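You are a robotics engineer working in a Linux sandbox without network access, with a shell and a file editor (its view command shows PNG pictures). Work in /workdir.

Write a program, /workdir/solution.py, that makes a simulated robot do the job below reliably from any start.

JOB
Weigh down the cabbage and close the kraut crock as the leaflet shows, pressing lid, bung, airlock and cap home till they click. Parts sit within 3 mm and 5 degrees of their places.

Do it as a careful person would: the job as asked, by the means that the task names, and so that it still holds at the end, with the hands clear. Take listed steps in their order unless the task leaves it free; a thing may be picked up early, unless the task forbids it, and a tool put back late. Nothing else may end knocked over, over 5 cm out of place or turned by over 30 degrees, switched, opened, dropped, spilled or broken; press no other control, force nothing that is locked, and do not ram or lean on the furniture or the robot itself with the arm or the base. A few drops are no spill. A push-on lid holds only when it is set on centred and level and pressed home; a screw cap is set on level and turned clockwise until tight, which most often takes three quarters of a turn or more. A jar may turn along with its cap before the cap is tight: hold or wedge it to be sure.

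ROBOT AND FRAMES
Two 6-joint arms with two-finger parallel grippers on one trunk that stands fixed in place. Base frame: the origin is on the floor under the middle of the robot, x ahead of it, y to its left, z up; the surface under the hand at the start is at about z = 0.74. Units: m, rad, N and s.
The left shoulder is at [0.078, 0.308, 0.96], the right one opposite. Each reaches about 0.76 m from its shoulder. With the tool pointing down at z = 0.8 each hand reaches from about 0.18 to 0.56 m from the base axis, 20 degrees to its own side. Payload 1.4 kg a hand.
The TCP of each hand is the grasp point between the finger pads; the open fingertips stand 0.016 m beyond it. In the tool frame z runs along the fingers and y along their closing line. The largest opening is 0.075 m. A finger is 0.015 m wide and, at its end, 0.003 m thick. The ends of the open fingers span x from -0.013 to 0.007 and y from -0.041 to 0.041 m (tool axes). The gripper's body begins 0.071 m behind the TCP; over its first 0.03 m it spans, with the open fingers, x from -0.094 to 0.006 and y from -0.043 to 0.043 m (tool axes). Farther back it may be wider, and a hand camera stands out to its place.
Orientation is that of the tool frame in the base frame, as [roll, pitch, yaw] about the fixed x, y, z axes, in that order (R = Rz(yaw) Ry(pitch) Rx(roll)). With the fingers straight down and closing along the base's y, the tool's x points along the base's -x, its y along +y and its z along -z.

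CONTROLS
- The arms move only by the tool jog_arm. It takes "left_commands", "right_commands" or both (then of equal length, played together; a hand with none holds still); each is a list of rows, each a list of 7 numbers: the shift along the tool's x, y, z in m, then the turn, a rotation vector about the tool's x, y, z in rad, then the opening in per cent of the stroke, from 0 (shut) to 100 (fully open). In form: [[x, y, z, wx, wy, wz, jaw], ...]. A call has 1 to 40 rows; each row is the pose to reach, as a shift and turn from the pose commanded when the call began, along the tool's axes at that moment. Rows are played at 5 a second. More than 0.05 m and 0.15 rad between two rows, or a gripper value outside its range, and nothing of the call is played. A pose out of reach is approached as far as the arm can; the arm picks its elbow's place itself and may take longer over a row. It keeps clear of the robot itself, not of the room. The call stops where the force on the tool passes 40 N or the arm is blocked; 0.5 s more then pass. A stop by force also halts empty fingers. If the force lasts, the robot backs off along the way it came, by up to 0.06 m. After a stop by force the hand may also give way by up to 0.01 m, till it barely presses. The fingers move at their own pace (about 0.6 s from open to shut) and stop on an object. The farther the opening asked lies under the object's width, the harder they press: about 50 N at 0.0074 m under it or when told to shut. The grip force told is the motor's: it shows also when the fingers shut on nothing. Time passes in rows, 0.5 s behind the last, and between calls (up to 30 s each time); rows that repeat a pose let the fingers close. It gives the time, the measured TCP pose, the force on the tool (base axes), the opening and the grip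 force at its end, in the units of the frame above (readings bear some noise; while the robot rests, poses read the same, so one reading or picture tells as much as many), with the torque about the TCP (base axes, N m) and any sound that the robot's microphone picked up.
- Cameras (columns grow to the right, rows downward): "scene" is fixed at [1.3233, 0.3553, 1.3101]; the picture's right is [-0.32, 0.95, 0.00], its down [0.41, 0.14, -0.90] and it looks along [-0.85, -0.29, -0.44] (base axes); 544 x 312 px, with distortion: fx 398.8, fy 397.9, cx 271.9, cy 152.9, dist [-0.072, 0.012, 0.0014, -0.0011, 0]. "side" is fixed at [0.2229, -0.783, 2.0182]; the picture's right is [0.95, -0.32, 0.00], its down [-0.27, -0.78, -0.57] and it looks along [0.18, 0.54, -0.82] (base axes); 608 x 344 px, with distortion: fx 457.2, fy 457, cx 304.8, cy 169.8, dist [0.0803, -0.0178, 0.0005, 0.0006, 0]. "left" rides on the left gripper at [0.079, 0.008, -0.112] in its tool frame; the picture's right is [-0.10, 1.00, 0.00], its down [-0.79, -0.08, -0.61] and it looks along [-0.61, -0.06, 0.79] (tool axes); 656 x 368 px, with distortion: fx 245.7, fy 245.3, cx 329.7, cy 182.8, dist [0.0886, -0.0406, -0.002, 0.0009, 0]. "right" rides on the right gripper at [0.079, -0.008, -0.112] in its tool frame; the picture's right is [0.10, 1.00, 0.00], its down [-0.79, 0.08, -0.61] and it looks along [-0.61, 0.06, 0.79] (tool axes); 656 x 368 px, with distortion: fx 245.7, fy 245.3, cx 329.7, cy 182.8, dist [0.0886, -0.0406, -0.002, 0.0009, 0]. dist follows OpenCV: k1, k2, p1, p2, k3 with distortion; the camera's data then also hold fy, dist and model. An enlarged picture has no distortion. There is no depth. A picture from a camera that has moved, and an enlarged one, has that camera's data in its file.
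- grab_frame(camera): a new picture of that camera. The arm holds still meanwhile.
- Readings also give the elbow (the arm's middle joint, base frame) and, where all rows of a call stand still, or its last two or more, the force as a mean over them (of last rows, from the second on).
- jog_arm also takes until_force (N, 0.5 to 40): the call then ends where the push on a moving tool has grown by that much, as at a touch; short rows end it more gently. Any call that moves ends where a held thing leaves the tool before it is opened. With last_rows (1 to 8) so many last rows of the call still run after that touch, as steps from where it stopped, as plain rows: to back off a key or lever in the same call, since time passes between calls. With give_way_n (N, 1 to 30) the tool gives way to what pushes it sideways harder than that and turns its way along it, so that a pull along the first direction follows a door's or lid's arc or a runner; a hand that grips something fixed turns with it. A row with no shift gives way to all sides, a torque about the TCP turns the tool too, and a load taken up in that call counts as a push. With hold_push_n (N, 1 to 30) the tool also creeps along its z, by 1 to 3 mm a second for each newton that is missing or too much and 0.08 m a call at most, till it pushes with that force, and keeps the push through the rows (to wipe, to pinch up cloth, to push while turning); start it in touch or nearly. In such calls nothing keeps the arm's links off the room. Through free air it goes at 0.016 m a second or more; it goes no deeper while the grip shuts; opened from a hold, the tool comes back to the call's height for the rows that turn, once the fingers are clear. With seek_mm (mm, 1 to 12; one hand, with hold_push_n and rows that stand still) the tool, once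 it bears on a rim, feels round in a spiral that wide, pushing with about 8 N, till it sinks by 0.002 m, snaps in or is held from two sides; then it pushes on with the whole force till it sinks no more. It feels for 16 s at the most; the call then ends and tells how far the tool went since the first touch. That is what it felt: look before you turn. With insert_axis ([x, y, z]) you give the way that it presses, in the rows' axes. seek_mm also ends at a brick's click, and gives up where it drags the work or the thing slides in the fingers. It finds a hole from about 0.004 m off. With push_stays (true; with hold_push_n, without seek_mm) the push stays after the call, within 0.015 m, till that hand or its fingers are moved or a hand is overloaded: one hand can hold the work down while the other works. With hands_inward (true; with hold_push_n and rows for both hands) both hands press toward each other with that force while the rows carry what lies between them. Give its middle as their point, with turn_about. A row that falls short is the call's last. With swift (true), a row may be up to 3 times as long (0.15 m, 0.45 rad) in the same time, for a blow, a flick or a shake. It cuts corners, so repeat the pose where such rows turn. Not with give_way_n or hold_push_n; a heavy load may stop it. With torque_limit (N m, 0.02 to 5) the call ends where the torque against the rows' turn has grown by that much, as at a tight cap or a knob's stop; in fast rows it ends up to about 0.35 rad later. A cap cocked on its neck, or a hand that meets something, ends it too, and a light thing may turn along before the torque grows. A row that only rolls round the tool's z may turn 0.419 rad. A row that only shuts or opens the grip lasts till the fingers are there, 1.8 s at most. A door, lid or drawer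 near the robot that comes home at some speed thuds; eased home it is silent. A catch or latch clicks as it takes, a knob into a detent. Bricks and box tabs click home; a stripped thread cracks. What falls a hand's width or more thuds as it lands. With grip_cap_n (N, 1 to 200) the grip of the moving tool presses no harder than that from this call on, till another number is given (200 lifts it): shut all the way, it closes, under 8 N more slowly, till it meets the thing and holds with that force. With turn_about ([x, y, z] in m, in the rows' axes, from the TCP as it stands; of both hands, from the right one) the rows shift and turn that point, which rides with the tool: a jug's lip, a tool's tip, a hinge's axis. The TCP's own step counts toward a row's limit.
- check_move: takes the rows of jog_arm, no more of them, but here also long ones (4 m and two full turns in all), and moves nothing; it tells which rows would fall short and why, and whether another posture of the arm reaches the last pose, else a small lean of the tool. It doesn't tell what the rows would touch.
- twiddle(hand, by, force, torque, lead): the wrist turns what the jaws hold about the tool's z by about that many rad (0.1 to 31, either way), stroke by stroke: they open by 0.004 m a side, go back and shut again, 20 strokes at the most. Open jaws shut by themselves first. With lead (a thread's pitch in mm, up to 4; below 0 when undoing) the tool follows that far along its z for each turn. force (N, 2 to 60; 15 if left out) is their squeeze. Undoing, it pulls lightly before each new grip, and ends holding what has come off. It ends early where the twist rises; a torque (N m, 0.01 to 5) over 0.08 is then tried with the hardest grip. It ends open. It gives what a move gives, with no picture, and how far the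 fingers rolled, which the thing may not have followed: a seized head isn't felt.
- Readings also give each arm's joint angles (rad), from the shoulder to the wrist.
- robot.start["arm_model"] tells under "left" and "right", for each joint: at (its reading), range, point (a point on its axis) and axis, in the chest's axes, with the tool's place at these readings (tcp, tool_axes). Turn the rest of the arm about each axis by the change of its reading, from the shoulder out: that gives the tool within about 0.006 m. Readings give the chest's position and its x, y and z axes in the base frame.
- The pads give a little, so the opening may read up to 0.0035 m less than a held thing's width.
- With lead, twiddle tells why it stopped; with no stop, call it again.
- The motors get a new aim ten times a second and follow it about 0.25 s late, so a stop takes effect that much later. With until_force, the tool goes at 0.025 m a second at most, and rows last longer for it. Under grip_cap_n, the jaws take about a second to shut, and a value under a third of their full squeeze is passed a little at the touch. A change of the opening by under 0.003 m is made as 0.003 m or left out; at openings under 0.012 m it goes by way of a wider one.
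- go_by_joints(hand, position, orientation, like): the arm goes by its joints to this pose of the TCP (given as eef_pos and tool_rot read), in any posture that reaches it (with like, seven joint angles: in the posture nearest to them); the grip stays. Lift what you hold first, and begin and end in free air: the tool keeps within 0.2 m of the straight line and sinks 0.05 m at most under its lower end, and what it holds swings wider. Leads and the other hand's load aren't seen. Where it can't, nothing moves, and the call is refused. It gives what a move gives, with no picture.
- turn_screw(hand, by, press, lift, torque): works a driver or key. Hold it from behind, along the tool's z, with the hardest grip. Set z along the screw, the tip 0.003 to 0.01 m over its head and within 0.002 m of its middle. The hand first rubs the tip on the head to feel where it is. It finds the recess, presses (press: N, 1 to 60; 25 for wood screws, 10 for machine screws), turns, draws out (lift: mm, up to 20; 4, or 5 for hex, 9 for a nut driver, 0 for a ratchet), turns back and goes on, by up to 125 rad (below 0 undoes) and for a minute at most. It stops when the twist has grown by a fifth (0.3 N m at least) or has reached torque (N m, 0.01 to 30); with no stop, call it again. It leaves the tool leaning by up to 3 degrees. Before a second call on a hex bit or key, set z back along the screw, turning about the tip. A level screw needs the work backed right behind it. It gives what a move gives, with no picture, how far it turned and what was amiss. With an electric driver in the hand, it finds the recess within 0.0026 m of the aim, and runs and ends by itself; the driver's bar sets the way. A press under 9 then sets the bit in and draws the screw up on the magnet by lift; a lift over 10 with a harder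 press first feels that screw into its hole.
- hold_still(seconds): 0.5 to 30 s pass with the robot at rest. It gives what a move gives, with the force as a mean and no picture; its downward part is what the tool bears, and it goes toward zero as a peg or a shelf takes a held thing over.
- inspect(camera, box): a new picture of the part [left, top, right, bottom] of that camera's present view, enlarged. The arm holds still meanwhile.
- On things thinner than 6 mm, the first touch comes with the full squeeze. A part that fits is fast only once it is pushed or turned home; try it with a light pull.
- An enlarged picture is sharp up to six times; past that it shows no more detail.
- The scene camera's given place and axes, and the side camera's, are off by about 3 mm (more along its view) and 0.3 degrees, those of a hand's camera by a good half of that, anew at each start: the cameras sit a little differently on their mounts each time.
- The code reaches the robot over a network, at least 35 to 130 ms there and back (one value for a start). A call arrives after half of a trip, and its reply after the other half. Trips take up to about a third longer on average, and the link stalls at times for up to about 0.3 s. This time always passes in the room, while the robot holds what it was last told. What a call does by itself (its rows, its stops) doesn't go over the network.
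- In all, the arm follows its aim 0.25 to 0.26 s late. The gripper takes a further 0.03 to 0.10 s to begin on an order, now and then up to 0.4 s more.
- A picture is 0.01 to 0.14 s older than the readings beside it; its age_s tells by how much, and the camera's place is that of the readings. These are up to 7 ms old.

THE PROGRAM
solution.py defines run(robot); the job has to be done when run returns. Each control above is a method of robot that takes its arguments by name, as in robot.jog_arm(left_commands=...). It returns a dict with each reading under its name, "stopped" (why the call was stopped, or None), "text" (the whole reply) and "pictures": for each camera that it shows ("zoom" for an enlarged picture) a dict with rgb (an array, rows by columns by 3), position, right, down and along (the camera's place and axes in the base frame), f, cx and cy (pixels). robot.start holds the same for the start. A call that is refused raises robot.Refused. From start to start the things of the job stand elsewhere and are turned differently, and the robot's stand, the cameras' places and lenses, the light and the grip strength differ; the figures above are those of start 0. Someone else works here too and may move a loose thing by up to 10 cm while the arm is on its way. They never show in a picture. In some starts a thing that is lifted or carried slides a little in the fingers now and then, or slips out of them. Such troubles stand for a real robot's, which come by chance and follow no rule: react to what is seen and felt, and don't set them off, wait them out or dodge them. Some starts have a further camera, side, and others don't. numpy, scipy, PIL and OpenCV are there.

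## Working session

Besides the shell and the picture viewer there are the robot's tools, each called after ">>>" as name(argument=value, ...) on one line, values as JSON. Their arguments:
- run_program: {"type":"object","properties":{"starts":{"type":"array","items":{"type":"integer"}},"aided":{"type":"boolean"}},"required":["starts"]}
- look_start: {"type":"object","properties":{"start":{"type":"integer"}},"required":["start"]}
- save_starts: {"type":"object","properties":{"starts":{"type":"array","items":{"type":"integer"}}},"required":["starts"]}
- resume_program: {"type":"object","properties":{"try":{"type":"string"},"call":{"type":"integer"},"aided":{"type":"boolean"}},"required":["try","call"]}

Start 0 reads:
t: 0.0
left_eef_pos: [0.2848, 0.4263, 1.012]
left_tool_rot: [3.131, 0.0, -3.138]
left_contact_force: [-0.6, -0.3, -0.2]
left_moment: [-0.01, 0.0, 0.0]
left_finger_gap: 0.075
left_finger_force: 0.1
left_joint angles: [-0.435, 0.096, 0.0, 1.597, 1.442, 1.58, -0.431]
left_elbow: [0.101, 0.319, 1.2229]
right_eef_pos: [0.2325, -0.4975, 1.0133]
right_tool_rot: [-3.131, 0.0, 3.14]
right_contact_force: [-0.1, -1.6, 0.2]
right_moment: [0.01, 0.02, 0.01]
right_finger_gap: 0.075
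right_finger_force: 0.0
right_joint angles: [-0.737, 0.08, 0.0, 1.611, 1.445, 1.578, -0.735]
right_elbow: [0.0899, -0.3282, 1.223]
chest position: [-0.0001, 0.0, 0.9599]
chest axes: [[1.0, 0.0, 0.0], [0.0, 1.0, 0.0], [0.0, 0.0, 1.0]]
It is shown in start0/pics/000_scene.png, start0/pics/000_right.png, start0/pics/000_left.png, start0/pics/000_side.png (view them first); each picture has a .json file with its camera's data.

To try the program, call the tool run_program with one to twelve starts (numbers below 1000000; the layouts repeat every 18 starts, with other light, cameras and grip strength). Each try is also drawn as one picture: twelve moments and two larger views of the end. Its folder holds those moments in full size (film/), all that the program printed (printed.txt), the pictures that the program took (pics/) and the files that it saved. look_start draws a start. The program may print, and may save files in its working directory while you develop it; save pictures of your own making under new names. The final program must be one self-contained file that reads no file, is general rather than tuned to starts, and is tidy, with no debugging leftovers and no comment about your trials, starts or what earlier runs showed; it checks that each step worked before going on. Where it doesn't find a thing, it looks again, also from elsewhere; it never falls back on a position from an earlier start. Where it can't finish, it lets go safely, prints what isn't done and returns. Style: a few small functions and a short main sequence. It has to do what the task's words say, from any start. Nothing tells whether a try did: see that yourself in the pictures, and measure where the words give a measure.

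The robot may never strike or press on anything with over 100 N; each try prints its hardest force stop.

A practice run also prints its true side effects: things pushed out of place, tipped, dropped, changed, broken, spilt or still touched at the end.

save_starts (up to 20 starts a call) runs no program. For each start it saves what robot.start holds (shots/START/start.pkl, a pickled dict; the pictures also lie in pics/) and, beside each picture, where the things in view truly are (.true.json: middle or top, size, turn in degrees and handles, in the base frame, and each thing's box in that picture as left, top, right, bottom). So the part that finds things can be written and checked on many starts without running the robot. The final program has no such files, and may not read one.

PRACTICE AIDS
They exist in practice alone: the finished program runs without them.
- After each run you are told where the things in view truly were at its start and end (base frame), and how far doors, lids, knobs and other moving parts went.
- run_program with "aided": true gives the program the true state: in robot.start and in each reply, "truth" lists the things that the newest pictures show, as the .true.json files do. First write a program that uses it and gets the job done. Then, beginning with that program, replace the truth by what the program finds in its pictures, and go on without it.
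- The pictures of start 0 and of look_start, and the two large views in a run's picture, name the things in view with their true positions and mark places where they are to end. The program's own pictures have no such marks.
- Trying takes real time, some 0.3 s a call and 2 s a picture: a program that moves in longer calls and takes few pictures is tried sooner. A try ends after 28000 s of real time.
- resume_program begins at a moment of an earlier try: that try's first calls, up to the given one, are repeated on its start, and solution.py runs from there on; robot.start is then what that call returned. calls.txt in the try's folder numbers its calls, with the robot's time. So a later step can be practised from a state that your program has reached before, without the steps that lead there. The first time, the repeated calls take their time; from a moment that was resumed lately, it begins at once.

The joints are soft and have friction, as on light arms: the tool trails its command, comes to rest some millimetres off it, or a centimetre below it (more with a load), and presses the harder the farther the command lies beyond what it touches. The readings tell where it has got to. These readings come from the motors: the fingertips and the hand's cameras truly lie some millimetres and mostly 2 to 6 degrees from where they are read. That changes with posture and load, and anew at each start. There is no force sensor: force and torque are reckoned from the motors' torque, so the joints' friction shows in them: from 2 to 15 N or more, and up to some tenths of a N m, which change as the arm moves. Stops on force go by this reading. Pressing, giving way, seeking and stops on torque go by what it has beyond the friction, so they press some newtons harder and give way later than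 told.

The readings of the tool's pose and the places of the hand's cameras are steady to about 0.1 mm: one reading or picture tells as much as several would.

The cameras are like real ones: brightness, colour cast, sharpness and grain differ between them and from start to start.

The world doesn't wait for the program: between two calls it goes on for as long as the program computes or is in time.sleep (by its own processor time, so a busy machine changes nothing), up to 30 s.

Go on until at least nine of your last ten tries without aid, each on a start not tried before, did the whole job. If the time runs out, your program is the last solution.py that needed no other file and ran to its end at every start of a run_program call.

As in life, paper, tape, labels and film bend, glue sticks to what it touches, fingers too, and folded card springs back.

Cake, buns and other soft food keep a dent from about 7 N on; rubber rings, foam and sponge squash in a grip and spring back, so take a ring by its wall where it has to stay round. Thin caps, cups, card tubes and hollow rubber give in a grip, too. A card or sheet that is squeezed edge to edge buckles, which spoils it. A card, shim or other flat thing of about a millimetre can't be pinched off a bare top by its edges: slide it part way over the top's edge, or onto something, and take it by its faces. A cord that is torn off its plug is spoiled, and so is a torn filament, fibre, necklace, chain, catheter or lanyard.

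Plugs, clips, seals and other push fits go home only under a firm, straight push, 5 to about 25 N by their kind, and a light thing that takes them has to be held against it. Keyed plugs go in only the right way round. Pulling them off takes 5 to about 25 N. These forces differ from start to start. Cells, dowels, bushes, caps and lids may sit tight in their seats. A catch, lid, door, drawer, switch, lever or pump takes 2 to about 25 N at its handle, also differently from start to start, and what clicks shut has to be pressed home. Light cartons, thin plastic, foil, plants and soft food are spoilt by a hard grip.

```bash
cd /workdir; ls -laR . | head -60; cat start0/pics/*.json; nproc; free -g; python3 -V; pip list 2>/dev/null
```

```text
.:
total 16
drwxr-xr-x  4 agent agent 4096 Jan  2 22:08 .
drwxr-xr-x 22 root  root  4096 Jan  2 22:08 ..
drwxr-xr-x  2 agent agent 4096 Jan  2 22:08 pics
drwxr-xr-x  3 agent agent 4096 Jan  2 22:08 start0

./pics:
total 8
drwxr-xr-x 2 agent agent 4096 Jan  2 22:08 .
drwxr-xr-x 4 agent agent 4096 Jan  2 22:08 ..

./start0:
total 12
drwxr-xr-x 3 agent agent 4096 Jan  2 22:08 .
drwxr-xr-x 4 agent agent 4096 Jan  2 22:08 ..
drwxr-xr-x 2 agent agent 4096 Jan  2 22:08 pics

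./start0/pics:
total 1184
drwxr-xr-x 2 agent agent   4096 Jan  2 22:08 .
drwxr-xr-x 3 agent agent   4096 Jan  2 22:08 ..
-rw-r--r-- 1 agent agent    275 Jan  1  1970 000_left.json
-rw-r--r-- 1 agent agent 286040 Jan  1  1970 000_left.png
-rw-r--r-- 1 agent agent    277 Jan  1  1970 000_right.json
-rw-r--r-- 1 agent agent 286176 Jan  1  1970 000_right.png
-rw-r--r-- 1 agent agent    274 Jan  1  1970 000_scene.json
-rw-r--r-- 1 agent agent 260939 Jan  1  1970 000_scene.png
-rw-r--r-- 1 agent agent    275 Jan  1  1970 000_side.json
-rw-r--r-- 1 agent agent 348644 Jan  1  1970 000_side.png
{"position": [0.2072, 0.4318, 1.1242], "right": [0.0933, 0.9956, 0.0103], "down": [0.7867, -0.08, 0.6121], "along": [0.6102, -0.0491, -0.7907], "f": 245.7, "cx": 329.7, "cy": 182.8, "fy": 245.3, "dist": [0.0886, -0.0406, -0.002, 0.0009, 0], "model": "radial", "age_s": 0.075}{"position": [0.1532, -0.5033, 1.1262], "right": [-0.0969, 0.9952, -0.0106], "down": [0.7866, 0.0831, 0.6119], "along": [0.6098, 0.051, -0.7909], "f": 245.7, "cx": 329.7, "cy": 182.8, "fy": 245.3, "dist": [0.0886, -0.0406, -0.002, 0.0009, 0], "model": "radial", "age_s": 0.095}{"position": [1.3233, 0.3553, 1.3101], "right": [-0.3241, 0.946, 0.0], "down": [0.4119, 0.1411, -0.9002], "along": [-0.8516, -0.2918, -0.4354], "f": 398.8, "cx": 271.9, "cy": 152.9, "fy": 397.9, "dist": [-0.072, 0.012, 0.0014, -0.0011, 0], "model": "radial", "age_s": 0.073}{"position": [0.2229, -0.783, 2.0182], "right": [0.9469, -0.3216, 0.0], "down": [-0.2652, -0.7807, -0.5658], "along": [0.182, 0.5357, -0.8245], "f": 457.2, "cx": 304.8, "cy": 169.8, "fy": 457.0, "dist": [0.0803, -0.0178, 0.0005, 0.0006, 0], "model": "radial", "age_s": 0.084}2
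               total        used        free      shared  buff/cache   available
Mem:               3           0           3           0           0           3
Swap:              0           0           0
Python 3.13.15
```

View /workdir/start0/pics/000_scene.png

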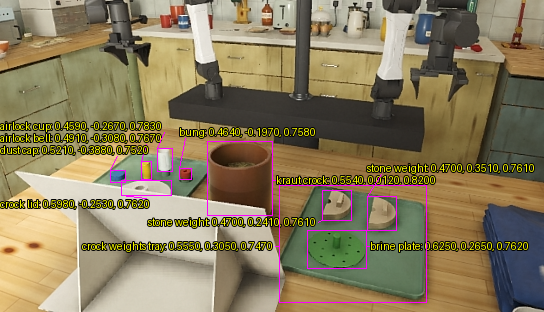

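View /workdir/start0/pics/000_right.png

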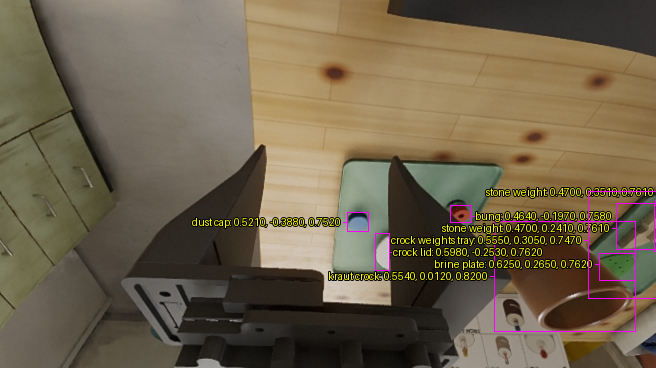

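View /workdir/start0/pics/000_left.png

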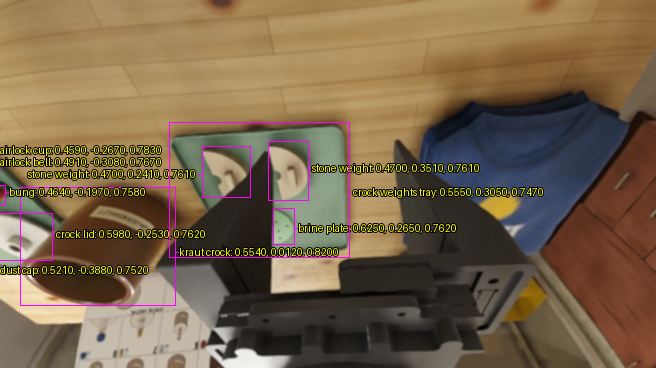

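View /workdir/start0/pics/000_side.png

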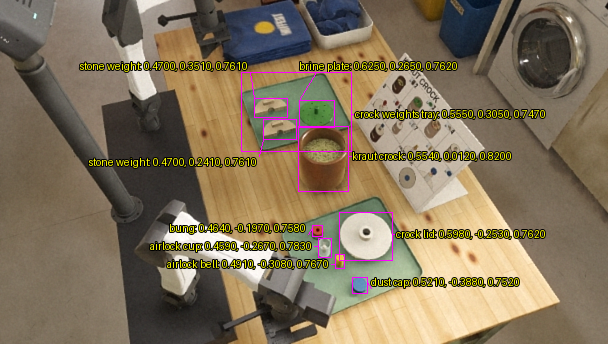

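>>> save_starts(starts=[0,1,2,3,4,5,6,7,8,9,10,11,12,13,14,15,16,17])

```text
shots/0: start.pkl, pics/000_scene.true.json, pics/000_right.true.json, pics/000_left.true.json, pics/000_side.true.json
shots/1: start.pkl, pics/000_scene.true.json, pics/000_right.true.json, pics/000_left.true.json, pics/000_side.true.json
shots/2: start.pkl, pics/000_scene.true.json, pics/000_right.true.json, pics/000_left.true.json, pics/000_side.true.json
shots/3: start.pkl, pics/000_scene.true.json, pics/000_right.true.json, pics/000_left.true.json, pics/000_side.true.json
shots/4: start.pkl, pics/000_scene.true.json, pics/000_right.true.json, pics/000_left.true.json, pics/000_side.true.json
shots/5: start.pkl, pics/000_scene.true.json, pics/000_right.true.json, pics/000_left.true.json, pics/000_side.true.json
shots/6: start.pkl, pics/000_scene.true.json, pics/000_right.true.json, pics/000_left.true.json, pics/000_side.true.json
shots/7: start.pkl, pics/000_scene.true.json, pics/000_right.true.json, pics/000_left.true.json, pics/000_side.true.json
shots/8: start.pkl, pics/000_scene.true.json, pics/000_right.true.json, pics/000_left.true.json, pics/000_side.true.json
shots/9: start.pkl, pics/000_scene.true.json, pics/000_right.true.json, pics/000_left.true.json, pics/000_side.true.json
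shots/10: start.pkl, pics/000_scene.true.json, pics/000_right.true.json, pics/000_left.true.json, pics/000_side.true.json
shots/11: start.pkl, pics/000_scene.true.json, pics/000_right.true.json, pics/000_left.true.json, pics/000_side.true.json
shots/12: start.pkl, pics/000_scene.true.json, pics/000_right.true.json, pics/000_left.true.json, pics/000_side.true.json
shots/13: start.pkl, pics/000_scene.true.json, pics/000_right.true.json, pics/000_left.true.json, pics/000_side.true.json
shots/14: start.pkl, pics/000_scene.true.json, pics/000_right.true.json, pics/000_left.true.json, pics/000_side.true.json
shots/15: start.pkl, pics/000_scene.true.json, pics/000_right.true.json, pics/000_left.true.json, pics/000_side.true.json
shots/16: start.pkl, pics/000_scene.true.json, pics/000_right.true.json, pics/000_left.true.json, pics/000_side.true.json
shots/17: start.pkl, pics/000_scene.true.json, pics/000_right.true.json, pics/000_left.true.json, pics/000_side.true.json
```

```bash
cd /workdir; ls shots/0 shots/0/pics; cat shots/0/pics/000_side.true.json; echo; python3 -c "
import pickle
s=pickle.load(open('shots/0/start.pkl','rb'))
for k,v in s.items():
    if k=='pictures':
        for c,p in v.items(): print(c,{a:(b.shape if hasattr(b,'shape') and a=='rgb' else b) for a,b in p.items()})
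    else: print(k,':',v)
"
```

```text
shots/0:
pics
start.pkl

shots/0/pics:
000_left.json
000_left.png
000_left.true.json
000_right.json
000_right.png
000_right.true.json
000_scene.json
000_scene.png
000_scene.true.json
000_side.json
000_side.png
000_side.true.json
{"time_s": 0.0, "things": [{"name": "kraut crock", "centre": [0.554, 0.012, 0.82], "size": [0.152, 0.152, 0.16], "yaw": -135.0, "tilt": 0, "foot_top_z": [0.74, 0.9], "box": [298, 126, 348, 191]}, {"name": "brine plate", "centre": [0.625, 0.265, 0.762], "size": [0.126, 0.126, 0.036], "yaw": -90.0, "tilt": 0, "foot_top_z": [0.744, 0.78], "box": [299, 100, 334, 127]}, {"name": "stone weight", "centre": [0.47, 0.351, 0.761], "size": [0.122, 0.06, 0.034], "yaw": 0.0, "tilt": 0, "foot_top_z": [0.744, 0.778], "box": [254, 98, 287, 117]}, {"name": "stone weight", "centre": [0.47, 0.241, 0.761], "size": [0.122, 0.06, 0.034], "yaw": 0.0, "tilt": 0, "foot_top_z": [0.744, 0.778], "box": [263, 119, 296, 139]}, {"name": "airlock bell", "centre": [0.491, -0.308, 0.767], "size": [0.023, 0.023, 0.047], "yaw": -176.0, "tilt": 0, "foot_top_z": [0.744, 0.791], "box": [335, 254, 344, 268]}, {"name": "crock lid", "centre": [0.598, -0.253, 0.762], "size": [0.156, 0.156, 0.036], "yaw": -86.0, "tilt": 0, "foot_top_z": [0.744, 0.78], "box": [339, 212, 392, 260]}, {"name": "bung", "centre": [0.464, -0.197, 0.758], "size": [0.032, 0.032, 0.028], "yaw": -86.0, "tilt": 0, "foot_top_z": [0.744, 0.772], "box": [312, 225, 322, 236]}, {"name": "airlock cup", "centre": [0.459, -0.267, 0.783], "size": [0.036, 0.036, 0.078], "yaw": -86.0, "tilt": 0, "foot_top_z": [0.744, 0.822], "box": [318, 238, 331, 257]}, {"name": "dust cap", "centre": [0.521, -0.388, 0.752], "size": [0.043, 0.043, 0.016], "yaw": -86.0, "tilt": 0, "foot_top_z": [0.744, 0.759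], "box": [352, 277, 367, 293]}, {"name": "crock weights tray", "centre": [0.555, 0.305, 0.747], "size": [0.29, 0.34, 0.014], "yaw": -90.0, "tilt": 0, "foot_top_z": [0.74, 0.754], "box": [241, 72, 351, 151]}]}
stopped : None
text : t: 0.0
left_eef_pos: [0.2848, 0.4263, 1.012]
left_tool_rot: [3.131, 0.0, -3.138]
left_contact_force: [-0.6, -0.3, -0.2]
left_moment: [-0.01, 0.0, 0.0]
left_finger_gap: 0.075
left_finger_force: 0.1
left_joint angles: [-0.435, 0.096, 0.0, 1.597, 1.442, 1.58, -0.431]
left_elbow: [0.101, 0.319, 1.2229]
right_eef_pos: [0.2325, -0.4975, 1.0133]
right_tool_rot: [-3.131, 0.0, 3.14]
right_contact_force: [-0.1, -1.6, 0.2]
right_moment: [0.01, 0.02, 0.01]
right_finger_gap: 0.075
right_finger_force: 0.0
right_joint angles: [-0.737, 0.08, 0.0, 1.611, 1.445, 1.578, -0.735]
right_elbow: [0.0899, -0.3282, 1.223]
chest position: [-0.0001, 0.0, 0.9599]
chest axes: [[1.0, 0.0, 0.0], [0.0, 1.0, 0.0], [0.0, 0.0, 1.0]]
t : 0.0
left_eef_pos : [0.2848, 0.4263, 1.012]
left_tool_rot : [3.131, 0.0, -3.138]
left_contact_force : [-0.6, -0.3, -0.2]
left_moment : [-0.01, 0.0, 0.0]
left_finger_gap : 0.075
left_finger_force : 0.1
left_joint angles : [-0.435, 0.096, 0.0, 1.597, 1.442, 1.58, -0.431]
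left_elbow : [0.101, 0.319, 1.2229]
right_eef_pos : [0.2325, -0.4975, 1.0133]
right_tool_rot : [-3.131, 0.0, 3.14]
right_contact_force : [-0.1, -1.6, 0.2]
right_moment : [0.01, 0.02, 0.01]
right_finger_gap : 0.075
right_finger_force : 0.0
right_joint angles : [-0.737, 0.08, 0.0, 1.611, 1.445, 1.578, -0.735]
right_elbow : [0.0899, -0.3282, 1.223]
chest position : [-0.0001, 0.0, 0.9599]
chest axes : [[1.0, 0.0, 0.0], [0.0, 1.0, 0.0], [0.0, 0.0, 1.0]]
scene {'position': array([1.3233, 0.3553, 1.3101]), 'right': array([-0.3241,  0.946 ,  0.    ]), 'down': array([ 0.4119,  0.1411, -0.9002]), 'along': array([-0.8516, -0.2918, -0.4354]), 'f': 398.8, 'cx': 271.9, 'cy': 152.9, 'fy': 397.9, 'dist': array([-0.072 ,  0.012 ,  0.0014, -0.0011,  0.    ]), 'model': 'radial', 'age_s': 0.073, 'rgb': (312, 544, 3)}
right {'position': array([ 0.1532, -0.5033,  1.1262]), 'right': array([-0.0969,  0.9952, -0.0106]), 'down': array([0.7866, 0.0831, 0.6119]), 'along': array([ 0.6098,  0.051 , -0.7909]), 'f': 245.7, 'cx': 329.7, 'cy': 182.8, 'fy': 245.3, 'dist': array([ 0.0886, -0.0406, -0.002 ,  0.0009,  0.    ]), 'model': 'radial', 'age_s': 0.095, 'rgb': (368, 656, 3)}
left {'position': array([0.2072, 0.4318, 1.1242]), 'right': array([0.0933, 0.9956, 0.0103]), 'down': array([ 0.7867, -0.08  ,  0.6121]), 'along': array([ 0.6102, -0.0491, -0.7907]), 'f': 245.7, 'cx': 329.7, 'cy': 182.8, 'fy': 245.3, 'dist': array([ 0.0886, -0.0406, -0.002 ,  0.0009,  0.    ]), 'model': 'radial', 'age_s': 0.075, 'rgb': (368, 656, 3)}
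side {'position': array([ 0.2229, -0.783 ,  2.0182]), 'right': array([ 0.9469, -0.3216,  0.    ]), 'down': array([-0.2652, -0.7807, -0.5658]), 'along': array([ 0.182 ,  0.5357, -0.8245]), 'f': 457.2, 'cx': 304.8, 'cy': 169.8, 'fy': 457.0, 'dist': array([ 0.0803, -0.0178,  0.0005,  0.0006,  0.    ]), 'model': 'radial', 'age_s': 0.084, 'rgb': (344, 608, 3)}
arm_model : {'left': {'at': [-0.43389, 0.09652, 0.0, 1.59785, 1.44234, 1.58022, -0.43057], 'range': [[-2.58309, 3.01942], [-1.53589, 2.05949], [0.0, 0.0], [0.03491, 3.05433], [-1.53589, 1.53589], [0.03491, 3.10669], [-2.05949, 2.05949]], 'point': [[0.06, 0.3, -0.0409], [0.0782, 0.3084, 0.0], [0.0782, 0.3084, 0.0], [0.1012, 0.3191, 0.2628], [0.3285, 0.4244, 0.2921], [0.3647, 0.4412, 0.2183], [0.3289, 0.425, 0.1828]], 'axis': [[0.0, 0.0, -1.0], [-0.4205, 0.9073, 0.0], [0.0, 0.0, 0.0], [-0.4205, 0.9073, 0.0], [-0.4205, 0.9073, 0.0], [0.9073, 0.4205, 0.005], [-0.0005, -0.0107, 0.9999]], 'slides': [False, False, False, False, False, False, False], 'tcp': [0.2849, 0.4262, 0.0518], 'tool_axes': [[-1.0, -0.0034, -0.0006], [-0.0034, 0.9999, 0.0107], [0.0005, 0.0107, -0.9999]]}, 'right': {'at': [-0.73618, 0.07959, 0.0, 1.61059, 1.44461, 1.57813, -0.73496], 'range': [[-2.58309, 3.01942], [-1.53589, 2.05949], [0.0, 0.0], [0.03491, 3.05433], [-1.53589, 1.53589], [0.03491, 3.10669], [-2.05949, 2.05949]], 'point': [[0.06, -0.3, -0.0409], [0.0748, -0.3134, 0.0], [0.0748, -0.3134, 0.0], [0.0904, -0.3275, 0.2632], [0.2759, -0.4957, 0.2936], [0.3056, -0.5225, 0.2198], [0.2763, -0.4964, 0.1843]], 'axis': [[0.0, 0.0, 1.0], [0.6715, 0.741, 0.0], [0.0, 0.0, 0.0], [0.6715, 0.741, 0.0], [0.6715, 0.741, 0.0], [-0.741, 0.6715, -0.0069], [0.0002, -0.01, -1.0]], 'slides': [False, False, False, False, False, False, False], 'tcp': [0.2323, -0.4976, 0.0533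], 'tool_axes': [[-1.0, 0.0013, -0.0002], [0.0013, 1.0, -0.01], [0.0002, -0.01, -1.0]]}}
```

```bash
cd /workdir; python3 -c "
import json,glob,pickle
for s in range(18):
    th={}
    for f in sorted(glob.glob(f'shots/{s}/pics/*.true.json')):
        for t in json.load(open(f))['things']:
            th[(t['name'],tuple(t['centre']))]=t
    st=pickle.load(open(f'shots/{s}/start.pkl','rb'))
    print('---',s,list(st['pictures']),st['left_eef_pos'],st['right_eef_pos'],st['chest position'], st['pictures']['scene']['position'], st['pictures']['scene']['rgb'].shape,st['pictures']['left']['rgb'].shape,st['pictures']['left']['f'])
    for k in sorted(th):
        t=th[k]; print('  ',t['name'],t['centre'],t['size'],t['yaw'],t['tilt'],t['foot_top_z'], {a:b for a,b in t.items() if a not in('name','centre','size','yaw','tilt','foot_top_z','box')} or '')
"
```

```text
--- 0 ['scene', 'right', 'left', 'side'] [0.2848, 0.4263, 1.012] [0.2325, -0.4975, 1.0133] [-0.0001, 0.0, 0.9599] [1.3233 0.3553 1.3101] (312, 544, 3) (368, 656, 3) 245.7
   airlock bell [0.491, -0.308, 0.767] [0.023, 0.023, 0.047] -176.0 0 [0.744, 0.791] 
   airlock cup [0.459, -0.267, 0.783] [0.036, 0.036, 0.078] -86.0 0 [0.744, 0.822] 
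   brine plate [0.625, 0.265, 0.762] [0.126, 0.126, 0.036] -90.0 0 [0.744, 0.78] 
   bung [0.464, -0.197, 0.758] [0.032, 0.032, 0.028] -86.0 0 [0.744, 0.772] 
   crock lid [0.598, -0.253, 0.762] [0.156, 0.156, 0.036] -86.0 0 [0.744, 0.78] 
   crock weights tray [0.555, 0.305, 0.747] [0.29, 0.34, 0.014] -90.0 0 [0.74, 0.754] 
   dust cap [0.521, -0.388, 0.752] [0.043, 0.043, 0.016] -86.0 0 [0.744, 0.759] 
   kraut crock [0.554, 0.012, 0.82] [0.152, 0.152, 0.16] -135.0 0 [0.74, 0.9] 
   stone weight [0.47, 0.241, 0.761] [0.122, 0.06, 0.034] 0.0 0 [0.744, 0.778] 
   stone weight [0.47, 0.351, 0.761] [0.122, 0.06, 0.034] 0.0 0 [0.744, 0.778] 
--- 1 ['scene', 'right', 'left', 'side'] [0.2903, 0.413, 1.0117] [0.3012, -0.2551, 1.0135] [-0.0, 0.0, 0.9599] [ 0.0064 -0.7711  1.0914] (312, 544, 3) (368, 656, 3) 245.7
   airlock bell [0.544, -0.333, 0.767] [0.023, 0.023, 0.047] -122.0 0 [0.744, 0.791] 
   airlock cup [0.53, -0.28, 0.783] [0.036, 0.036, 0.078] -90.0 0 [0.744, 0.822] 
   airlock parts tray [0.605, -0.305, 0.751] [0.29, 0.34, 0.022] -90.0 0 [0.74, 0.762] 
   brine plate [0.632, 0.206, 0.762] [0.126, 0.126, 0.036] -88.0 0 [0.744, 0.78] 
   bung [0.54, -0.21, 0.758] [0.032, 0.032, 0.028] -90.0 0 [0.744, 0.772] 
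   crock lid [0.67, -0.275, 0.762] [0.156, 0.156, 0.036] -90.0 0 [0.744, 0.78] 
   crock weights tray [0.56, 0.244, 0.747] [0.29, 0.34, 0.014] -88.0 0 [0.74, 0.754] 
   dust cap [0.585, -0.405, 0.752] [0.043, 0.043, 0.016] -90.0 0 [0.744, 0.759] 
   kraut crock [0.521, -0.032, 0.82] [0.152, 0.152, 0.16] -1.0 0 [0.74, 0.9] 
   stone weight [0.474, 0.287, 0.761] [0.122, 0.06, 0.034] 2.0 0 [0.744, 0.778] 
   stone weight [0.477, 0.177, 0.761] [0.122, 0.06, 0.034] 2.0 0 [0.744, 0.778] 
--- 2 ['scene', 'right', 'left', 'side'] [0.2599, 0.0863, 1.0132] [0.2421, -0.4847, 1.0125] [0.0001, -0.0001, 0.96] [ 1.1552 -0.7109  1.2808] (312, 544, 3) (368, 656, 3) 245.7
   airlock bell [0.54, -0.3, 0.767] [0.023, 0.023, 0.047] -90.0 0 [0.744, 0.791] 
   airlock cup [0.53, -0.23, 0.783] [0.036, 0.036, 0.078] -90.0 0 [0.744, 0.822] 
   brine plate [0.675, 0.315, 0.762] [0.126, 0.126, 0.036] -90.0 0 [0.744, 0.78] 
   bung [0.54, -0.16, 0.758] [0.032, 0.032, 0.028] -90.0 0 [0.744, 0.772] 
   crock lid [0.67, -0.225, 0.762] [0.156, 0.156, 0.036] -90.0 0 [0.744, 0.78] 
   dust cap [0.585, -0.355, 0.752] [0.043, 0.043, 0.016] -90.0 0 [0.744, 0.759] 
   kraut crock [0.556, 0.025, 0.82] [0.152, 0.152, 0.16] 87.0 0 [0.74, 0.9] 
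   stone weight [0.52, 0.291, 0.761] [0.122, 0.06, 0.034] 0.0 0 [0.744, 0.778] 
   stone weight [0.52, 0.401, 0.761] [0.122, 0.06, 0.034] 0.0 0 [0.744, 0.778] 
--- 3 ['scene', 'right', 'left', 'side'] [0.2847, 0.4238, 1.0107] [0.2293, -0.4936, 1.0135] [-0.0001, -0.0, 0.96] [ 0.3016 -0.9674  1.2592] (312, 544, 3) (368, 656, 3) 245.7
   airlock bell [0.54, -0.35, 0.767] [0.023, 0.023, 0.047] -90.0 0 [0.744, 0.791] 
   airlock cup [0.53, -0.28, 0.783] [0.036, 0.036, 0.078] -90.0 0 [0.744, 0.822] 
   brine plate [0.675, 0.265, 0.762] [0.126, 0.126, 0.036] -90.0 0 [0.744, 0.78] 
   bung [0.54, -0.21, 0.758] [0.032, 0.032, 0.028] -90.0 0 [0.744, 0.772] 
   crock lid [0.669, -0.255, 0.762] [0.156, 0.156, 0.036] 81.0 0 [0.744, 0.78] 
   crock weights tray [0.605, 0.305, 0.747] [0.29, 0.34, 0.014] -90.0 0 [0.74, 0.754] 
   dust cap [0.585, -0.405, 0.752] [0.043, 0.043, 0.016] -90.0 0 [0.744, 0.759] 
   kraut crock [0.54, 0.022, 0.82] [0.152, 0.152, 0.16] 37.0 0 [0.74, 0.9] 
   stone weight [0.52, 0.241, 0.761] [0.122, 0.06, 0.034] 0.0 0 [0.744, 0.778] 
   stone weight [0.52, 0.351, 0.761] [0.122, 0.06, 0.034] 0.0 0 [0.744, 0.778] 
--- 4 ['scene', 'right', 'left', 'side'] [0.2892, 0.4201, 1.0121] [0.2246, -0.4974, 1.0131] [-0.0001, 0.0001, 0.96] [ 1.151  -0.7864  1.1983] (312, 544, 3) (368, 656, 3) 245.7
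   airlock bell [0.535, -0.344, 0.767] [0.023, 0.023, 0.047] -88.0 0 [0.744, 0.791] 
   airlock cup [0.523, -0.275, 0.783] [0.036, 0.036, 0.078] -88.0 0 [0.744, 0.822] 
   brine plate [0.646, 0.232, 0.762] [0.126, 0.126, 0.036] -93.0 0 [0.744, 0.78] 
   bung [0.531, -0.205, 0.758] [0.032, 0.032, 0.028] -88.0 0 [0.744, 0.772] 
   crock lid [0.663, -0.265, 0.762] [0.156, 0.156, 0.036] -88.0 0 [0.744, 0.78] 
   crock weights tray [0.578, 0.277, 0.747] [0.29, 0.34, 0.014] -93.0 0 [0.74, 0.754] 
   dust cap [0.582, -0.398, 0.752] [0.043, 0.043, 0.016] -88.0 0 [0.744, 0.759] 
   kraut crock [0.56, -0.014, 0.82] [0.152, 0.152, 0.16] 51.0 0 [0.74, 0.9] 
   stone weight [0.489, 0.218, 0.761] [0.122, 0.06, 0.034] -3.0 0 [0.744, 0.778] 
   stone weight [0.496, 0.327, 0.761] [0.122, 0.06, 0.034] -3.0 0 [0.744, 0.778] 
--- 5 ['scene', 'right', 'left', 'side'] [0.2912, 0.4142, 1.0129] [0.2181, -0.4973, 1.0339] [-0.0001, -0.0001, 0.9601] [ 0.3655 -0.9891  1.1948] (312, 544, 3) (368, 656, 3) 245.7
   airlock bell [0.49, -0.35, 0.767] [0.023, 0.023, 0.047] -90.0 0 [0.744, 0.791] 
   airlock cup [0.48, -0.28, 0.783] [0.036, 0.036, 0.078] -90.0 0 [0.744, 0.822] 
   brine plate [0.584, 0.215, 0.762] [0.126, 0.126, 0.036] -95.0 0 [0.744, 0.78] 
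   bung [0.49, -0.21, 0.758] [0.032, 0.032, 0.028] -90.0 0 [0.744, 0.772] 
   crock lid [0.62, -0.275, 0.762] [0.156, 0.156, 0.036] -90.0 0 [0.744, 0.78] 
   crock weights tray [0.518, 0.261, 0.747] [0.29, 0.34, 0.014] -95.0 0 [0.74, 0.754] 
   dust cap [0.535, -0.405, 0.752] [0.043, 0.043, 0.016] -90.0 0 [0.744, 0.759] 
   kraut crock [0.542, -0.011, 0.82] [0.152, 0.152, 0.16] 180.0 0 [0.74, 0.9] 
   stone weight [0.427, 0.205, 0.761] [0.122, 0.06, 0.034] -5.0 0 [0.744, 0.778] 
   stone weight [0.437, 0.315, 0.761] [0.122, 0.06, 0.034] -5.0 0 [0.744, 0.778] 
--- 6 ['scene', 'right', 'left', 'side'] [0.2878, 0.4206, 1.0125] [0.2265, -0.4969, 1.0124] [0.0002, -0.0, 0.9599] [1.1875 0.5947 1.3183] (312, 544, 3) (368, 656, 3) 245.7
   airlock bell [0.49, -0.35, 0.767] [0.023, 0.023, 0.047] -90.0 0 [0.744, 0.791] 
   airlock cup [0.48, -0.28, 0.783] [0.036, 0.036, 0.078] -90.0 0 [0.744, 0.822] 
   brine plate [0.625, 0.265, 0.762] [0.126, 0.126, 0.036] -90.0 0 [0.744, 0.78] 
   bung [0.49, -0.21, 0.758] [0.032, 0.032, 0.028] -90.0 0 [0.744, 0.772] 
   crock lid [0.62, -0.275, 0.762] [0.156, 0.156, 0.036] -90.0 0 [0.744, 0.78] 
   crock weights tray [0.555, 0.305, 0.747] [0.29, 0.34, 0.014] -90.0 0 [0.74, 0.754] 
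   dust cap [0.535, -0.405, 0.752] [0.043, 0.043, 0.016] -90.0 0 [0.744, 0.759] 
   kraut crock [0.555, 0.009, 0.82] [0.152, 0.152, 0.16] -99.0 0 [0.74, 0.9] 
   stone weight [0.47, 0.241, 0.761] [0.122, 0.06, 0.034] 0.0 0 [0.744, 0.778] 
   stone weight [0.47, 0.351, 0.761] [0.122, 0.06, 0.034] 0.0 0 [0.744, 0.778] 
--- 7 ['scene', 'right', 'left', 'side'] [0.3283, 0.3544, 1.0134] [0.3994, -0.3005, 0.8845] [0.0001, 0.0, 0.96] [-0.5986  0.6912  1.1788] (312, 544, 3) (368, 656, 3) 245.7
   airlock bell [0.559, 0.134, 0.767] [0.023, 0.023, 0.047] -45.0 0 [0.744, 0.791] 
   airlock cup [0.502, 0.177, 0.783] [0.036, 0.036, 0.078] -45.0 0 [0.744, 0.822] 
   airlock parts tray [0.573, 0.212, 0.751] [0.29, 0.34, 0.022] -45.0 0 [0.74, 0.762] 
   brine plate [0.219, 0.665, 0.762] [0.126, 0.126, 0.036] -45.0 0 [0.744, 0.78] 
   bung [0.46, 0.233, 0.758] [0.032, 0.032, 0.028] -45.0 0 [0.744, 0.772] 
   crock lid [0.598, 0.279, 0.762] [0.156, 0.156, 0.036] -45.0 0 [0.744, 0.78] 
   crock weights tray [0.141, 0.643, 0.747] [0.29, 0.34, 0.014] -45.0 0 [0.74, 0.754] 
   dust cap [0.629, 0.127, 0.752] [0.043, 0.043, 0.016] -45.0 0 [0.744, 0.759] 
   kraut crock [0.336, 0.447, 0.82] [0.152, 0.152, 0.16] 0.0 0 [0.74, 0.9] 
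   kraut crock leaflet [0.584, 0.616, 0.873] [0.42, 0.193, 0.265] -40.0 0 [0.74, 1.005] 
   stone weight [0.049, 0.616, 0.761] [0.122, 0.06, 0.034] 45.0 0 [0.744, 0.778] 
   stone weight [0.127, 0.538, 0.761] [0.122, 0.06, 0.034] 45.0 0 [0.744, 0.778] 
--- 8 ['scene', 'right', 'left', 'side'] [0.2721, 0.0343, 1.0136] [0.2135, -0.5051, 1.0134] [0.0, 0.0002, 0.9599] [0.1584 0.7542 1.2744] (312, 544, 3) (368, 656, 3) 245.7
   airlock bell [0.539, -0.387, 0.767] [0.023, 0.023, 0.047] -90.0 0 [0.744, 0.791] 
   airlock cup [0.528, -0.317, 0.783] [0.036, 0.036, 0.078] -90.0 0 [0.744, 0.822] 
   brine plate [0.675, 0.215, 0.762] [0.126, 0.126, 0.036] -90.0 0 [0.744, 0.78] 
   bung [0.538, -0.247, 0.758] [0.032, 0.032, 0.028] -90.0 0 [0.744, 0.772] 
   crock lid [0.668, -0.311, 0.762] [0.156, 0.156, 0.036] -90.0 0 [0.744, 0.78] 
   dust cap [0.584, -0.442, 0.752] [0.043, 0.043, 0.016] -90.0 0 [0.744, 0.759] 
   kraut crock [0.532, -0.029, 0.82] [0.152, 0.152, 0.16] -108.0 0 [0.74, 0.9] 
   stone weight [0.52, 0.191, 0.761] [0.122, 0.06, 0.034] 0.0 0 [0.744, 0.778] 
   stone weight [0.52, 0.301, 0.761] [0.122, 0.06, 0.034] 0.0 0 [0.744, 0.778] 
--- 9 ['scene', 'right', 'left', 'side'] [0.2753, 0.4403, 1.0123] [0.2441, -0.4823, 1.0127] [-0.0, 0.0, 0.96] [ 1.1892 -0.6659  1.3333] (312, 544, 3) (368, 656, 3) 245.7
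   airlock bell [0.538, -0.306, 0.767] [0.023, 0.023, 0.047] -89.0 0 [0.744, 0.791] 
   airlock cup [0.527, -0.236, 0.783] [0.036, 0.036, 0.078] -89.0 0 [0.744, 0.822] 
   brine plate [0.675, 0.315, 0.762] [0.126, 0.126, 0.036] -90.0 0 [0.744, 0.78] 
   bung [0.536, -0.166, 0.758] [0.032, 0.032, 0.028] -89.0 0 [0.744, 0.772] 
   crock lid [0.667, -0.229, 0.762] [0.156, 0.156, 0.036] -89.0 0 [0.744, 0.78] 
   crock weights tray [0.605, 0.355, 0.747] [0.29, 0.34, 0.014] -90.0 0 [0.74, 0.754] 
   dust cap [0.584, -0.36, 0.752] [0.043, 0.043, 0.016] -89.0 0 [0.744, 0.759] 
   kraut crock [0.537, 0.055, 0.82] [0.152, 0.152, 0.16] -137.0 0 [0.74, 0.9] 
   stone weight [0.52, 0.291, 0.761] [0.122, 0.06, 0.034] 0.0 0 [0.744, 0.778] 
   stone weight [0.52, 0.401, 0.761] [0.122, 0.06, 0.034] 0.0 0 [0.744, 0.778] 
--- 10 ['scene', 'right', 'left', 'side'] [0.2729, 0.4422, 1.0113] [0.2467, -0.4802, 1.0129] [-0.0, -0.0002, 0.9599] [-0.175   1.1087  1.157 ] (312, 544, 3) (368, 656, 3) 245.7
   airlock bell [0.547, -0.288, 0.767] [0.023, 0.023, 0.047] -162.0 0 [0.744, 0.791] 
   airlock cup [0.511, -0.232, 0.783] [0.036, 0.036, 0.078] -86.0 0 [0.744, 0.822] 
   brine plate [0.675, 0.315, 0.762] [0.126, 0.126, 0.036] -90.0 0 [0.744, 0.78] 
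   bung [0.517, -0.161, 0.758] [0.032, 0.032, 0.028] -86.0 0 [0.744, 0.772] 
   crock lid [0.651, -0.218, 0.762] [0.156, 0.156, 0.036] -86.0 0 [0.744, 0.78] 
   crock weights tray [0.605, 0.355, 0.747] [0.29, 0.34, 0.014] -90.0 0 [0.74, 0.754] 
   dust cap [0.574, -0.353, 0.752] [0.043, 0.043, 0.016] -86.0 0 [0.744, 0.759] 
   kraut crock [0.531, 0.061, 0.82] [0.152, 0.152, 0.16] 57.0 0 [0.74, 0.9] 
   stone weight [0.52, 0.291, 0.761] [0.122, 0.06, 0.034] 0.0 0 [0.744, 0.778] 
   stone weight [0.52, 0.401, 0.761] [0.122, 0.06, 0.034] 0.0 0 [0.744, 0.778] 
--- 11 ['scene', 'right', 'left', 'side'] [0.2727, 0.4453, 1.0117] [0.2478, -0.4771, 1.0135] [-0.0, 0.0, 0.9602] [1.087  0.8041 1.1574] (312, 544, 3) (368, 656, 3) 245.7
   airlock bell [0.54, -0.3, 0.767] [0.023, 0.023, 0.047] -90.0 0 [0.744, 0.791] 
   airlock cup [0.53, -0.23, 0.783] [0.036, 0.036, 0.078] -90.0 0 [0.744, 0.822] 
   brine plate [0.675, 0.315, 0.762] [0.126, 0.126, 0.036] -90.0 0 [0.744, 0.78] 
   bung [0.54, -0.16, 0.758] [0.032, 0.032, 0.028] -90.0 0 [0.744, 0.772] 
   crock lid [0.67, -0.225, 0.762] [0.156, 0.156, 0.036] -90.0 0 [0.744, 0.78] 
   crock weights tray [0.605, 0.355, 0.747] [0.29, 0.34, 0.014] -90.0 0 [0.74, 0.754] 
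   dust cap [0.585, -0.355, 0.752] [0.043, 0.043, 0.016] -90.0 0 [0.744, 0.759] 
   kraut crock [0.588, 0.078, 0.82] [0.152, 0.152, 0.16] -38.0 0 [0.74, 0.9] 
   stone weight [0.52, 0.291, 0.761] [0.122, 0.06, 0.034] 0.0 0 [0.744, 0.778] 
   stone weight [0.52, 0.401, 0.761] [0.122, 0.06, 0.034] 0.0 0 [0.744, 0.778] 
--- 12 ['scene', 'right', 'left', 'side'] [0.2891, 0.4166, 1.012] [0.2239, -0.5031, 1.013] [-0.0002, 0.0, 0.96] [-0.2658  1.0385  1.1585] (312, 544, 3) (368, 656, 3) 245.7
   airlock bell [0.54, -0.35, 0.767] [0.023, 0.023, 0.047] -90.0 0 [0.744, 0.791] 
   airlock cup [0.53, -0.28, 0.783] [0.036, 0.036, 0.078] -90.0 0 [0.744, 0.822] 
   brine plate [0.675, 0.265, 0.762] [0.126, 0.126, 0.036] -90.0 0 [0.744, 0.78] 
   bung [0.54, -0.21, 0.758] [0.032, 0.032, 0.028] -90.0 0 [0.744, 0.772] 
   crock lid [0.67, -0.275, 0.762] [0.156, 0.156, 0.036] -90.0 0 [0.744, 0.78] 
   crock weights tray [0.605, 0.305, 0.747] [0.29, 0.34, 0.014] -90.0 0 [0.74, 0.754] 
   dust cap [0.585, -0.405, 0.752] [0.043, 0.043, 0.016] -90.0 0 [0.744, 0.759] 
   kraut crock [0.523, -0.034, 0.82] [0.152, 0.152, 0.16] -112.0 0 [0.74, 0.9] 
   stone weight [0.52, 0.241, 0.761] [0.122, 0.06, 0.034] 0.0 0 [0.744, 0.778] 
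   stone weight [0.52, 0.351, 0.761] [0.122, 0.06, 0.034] 0.0 0 [0.744, 0.778] 
--- 13 ['scene', 'right', 'left', 'side'] [0.2837, 0.4264, 1.0121] [0.2327, -0.4926, 1.0128] [-0.0001, -0.0, 0.9599] [1.2324 1.0927 1.2025] (312, 544, 3) (368, 656, 3) 245.7
   airlock bell [0.54, -0.35, 0.767] [0.023, 0.023, 0.047] -90.0 0 [0.744, 0.791] 
   airlock cup [0.53, -0.28, 0.783] [0.036, 0.036, 0.078] -90.0 0 [0.744, 0.822] 
   brine plate [0.675, 0.265, 0.762] [0.126, 0.126, 0.036] -90.0 0 [0.744, 0.78] 
   bung [0.54, -0.21, 0.758] [0.032, 0.032, 0.028] -90.0 0 [0.744, 0.772] 
   crock lid [0.668, -0.25, 0.762] [0.156, 0.156, 0.036] 104.0 0 [0.744, 0.78] 
   crock weights tray [0.605, 0.305, 0.747] [0.29, 0.34, 0.014] -90.0 0 [0.74, 0.754] 
   dust cap [0.585, -0.405, 0.752] [0.043, 0.043, 0.016] -90.0 0 [0.744, 0.759] 
   kraut crock [0.554, 0.035, 0.82] [0.152, 0.152, 0.16] -164.0 0 [0.74, 0.9] 
   stone weight [0.52, 0.241, 0.761] [0.122, 0.06, 0.034] 0.0 0 [0.744, 0.778] 
   stone weight [0.52, 0.351, 0.761] [0.122, 0.06, 0.034] 0.0 0 [0.744, 0.778] 
--- 14 ['scene', 'right', 'left', 'side'] [0.2731, 0.4426, 1.01] [0.2458, -0.4791, 1.0129] [0.0002, -0.0001, 0.96] [-0.2668  1.4956  1.2947] (312, 544, 3) (368, 656, 3) 245.7
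   airlock bell [0.54, -0.3, 0.767] [0.023, 0.023, 0.047] -90.0 0 [0.744, 0.791] 
   airlock cup [0.53, -0.23, 0.783] [0.036, 0.036, 0.078] -90.0 0 [0.744, 0.822] 
   brine plate [0.675, 0.315, 0.762] [0.126, 0.126, 0.036] -90.0 0 [0.744, 0.78] 
   bung [0.54, -0.16, 0.758] [0.032, 0.032, 0.028] -90.0 0 [0.744, 0.772] 
   crock lid [0.67, -0.225, 0.762] [0.156, 0.156, 0.036] -90.0 0 [0.744, 0.78] 
   crock weights tray [0.605, 0.355, 0.747] [0.29, 0.34, 0.014] -90.0 0 [0.74, 0.754] 
   dust cap [0.585, -0.355, 0.752] [0.043, 0.043, 0.016] -90.0 0 [0.744, 0.759] 
   kraut crock [0.608, 0.06, 0.82] [0.152, 0.152, 0.16] 44.0 0 [0.74, 0.9] 
   stone weight [0.52, 0.291, 0.761] [0.122, 0.06, 0.034] 0.0 0 [0.744, 0.778] 
   stone weight [0.52, 0.401, 0.761] [0.122, 0.06, 0.034] 0.0 0 [0.744, 0.778] 
--- 15 ['scene', 'right', 'left', 'side'] [0.2722, 0.4425, 1.0121] [0.247, -0.4788, 1.013] [-0.0001, 0.0001, 0.96] [1.0588 0.7366 1.3253] (312, 544, 3) (368, 656, 3) 245.7
   airlock bell [0.535, -0.324, 0.767] [0.023, 0.023, 0.047] -123.0 0 [0.744, 0.791] 
   airlock cup [0.53, -0.23, 0.783] [0.036, 0.036, 0.078] -90.0 0 [0.744, 0.822] 
   brine plate [0.675, 0.315, 0.762] [0.126, 0.126, 0.036] -90.0 0 [0.744, 0.78] 
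   bung [0.54, -0.16, 0.758] [0.032, 0.032, 0.028] -90.0 0 [0.744, 0.772] 
   crock lid [0.67, -0.225, 0.762] [0.156, 0.156, 0.036] -90.0 0 [0.744, 0.78] 
   crock weights tray [0.605, 0.355, 0.747] [0.29, 0.34, 0.014] -90.0 0 [0.74, 0.754] 
   dust cap [0.585, -0.355, 0.752] [0.043, 0.043, 0.016] -90.0 0 [0.744, 0.759] 
   kraut crock [0.561, 0.084, 0.82] [0.152, 0.152, 0.16] 57.0 0 [0.74, 0.9] 
   stone weight [0.52, 0.291, 0.761] [0.122, 0.06, 0.034] 0.0 0 [0.744, 0.778] 
   stone weight [0.52, 0.401, 0.761] [0.122, 0.06, 0.034] 0.0 0 [0.744, 0.778] 
--- 16 ['scene', 'right', 'left', 'side'] [0.2817, 0.4295, 1.0113] [0.2945, -0.1569, 1.0137] [-0.0001, -0.0001, 0.9601] [ 0.1951 -0.8563  1.1485] (312, 544, 3) (368, 656, 3) 245.7
   airlock bell [0.535, -0.34, 0.767] [0.023, 0.023, 0.047] -87.0 0 [0.744, 0.791] 
   airlock cup [0.522, -0.271, 0.783] [0.036, 0.036, 0.078] -87.0 0 [0.744, 0.822] 
   airlock parts tray [0.598, -0.293, 0.751] [0.29, 0.34, 0.022] -87.0 0 [0.74, 0.762] 
   brine plate [0.675, 0.265, 0.762] [0.126, 0.126, 0.036] -90.0 0 [0.744, 0.78] 
   bung [0.529, -0.201, 0.758] [0.032, 0.032, 0.028] -87.0 0 [0.744, 0.772] 
   crock lid [0.662, -0.24, 0.762] [0.156, 0.156, 0.036] 103.0 0 [0.744, 0.78] 
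   crock weights tray [0.605, 0.305, 0.747] [0.29, 0.34, 0.014] -90.0 0 [0.74, 0.754] 
   dust cap [0.583, -0.393, 0.752] [0.043, 0.043, 0.016] -87.0 0 [0.744, 0.759] 
   kraut crock [0.56, 0.047, 0.82] [0.152, 0.152, 0.16] -103.0 0 [0.74, 0.9] 
   stone weight [0.52, 0.241, 0.761] [0.122, 0.06, 0.034] 0.0 0 [0.744, 0.778] 
   stone weight [0.52, 0.351, 0.761] [0.122, 0.06, 0.034] 0.0 0 [0.744, 0.778] 
--- 17 ['scene', 'right', 'left', 'side'] [0.2992, 0.3997, 1.0129] [0.3089, -0.2459, 1.0134] [-0.0, -0.0002, 0.9599] [-0.287  -1.0082  1.2065] (312, 544, 3) (368, 656, 3) 245.7
   airlock bell [0.536, -0.387, 0.767] [0.023, 0.023, 0.047] 144.0 0 [0.744, 0.791] 
   airlock cup [0.499, -0.321, 0.783] [0.036, 0.036, 0.078] -88.0 0 [0.744, 0.822] 
   airlock parts tray [0.575, -0.343, 0.751] [0.29, 0.34, 0.022] -88.0 0 [0.74, 0.762] 
   brine plate [0.629, 0.173, 0.762] [0.126, 0.126, 0.036] -89.0 0 [0.744, 0.78] 
   bung [0.506, -0.251, 0.758] [0.032, 0.032, 0.028] -88.0 0 [0.744, 0.772] 
   crock lid [0.639, -0.311, 0.762] [0.156, 0.156, 0.036] -88.0 0 [0.744, 0.78] 
   crock weights tray [0.559, 0.212, 0.747] [0.29, 0.34, 0.014] -89.0 0 [0.74, 0.754] 
   dust cap [0.559, -0.444, 0.752] [0.043, 0.043, 0.016] -88.0 0 [0.744, 0.759] 
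   kraut crock [0.554, -0.057, 0.82] [0.152, 0.152, 0.16] 103.0 0 [0.74, 0.9] 
   stone weight [0.474, 0.257, 0.761] [0.122, 0.06, 0.034] 1.0 0 [0.744, 0.778] 
   stone weight [0.475, 0.147, 0.761] [0.122, 0.06, 0.034] 1.0 0 [0.744, 0.778] 
```

```bash
cd /workdir; mkdir -p tmp; python3 -c "
import pickle,numpy as np,cv2
ims=[]
for s in range(18):
    st=pickle.load(open(f'shots/{s}/start.pkl','rb'))
    im=cv2.resize(st['pictures']['scene']['rgb'],(544,312)).copy()
    cv2.putText(im,str(s),(5,25),0,1,(255,0,0),2)
    ims.append(im)
for k in range(2):
    g=np.vstack([np.hstack(ims[k*9+i*3:k*9+i*3+3]) for i in range(3)])
    cv2.imwrite(f'tmp/scenes{k}.png',g[...,::-1])
"
```

```text
(no output)
```

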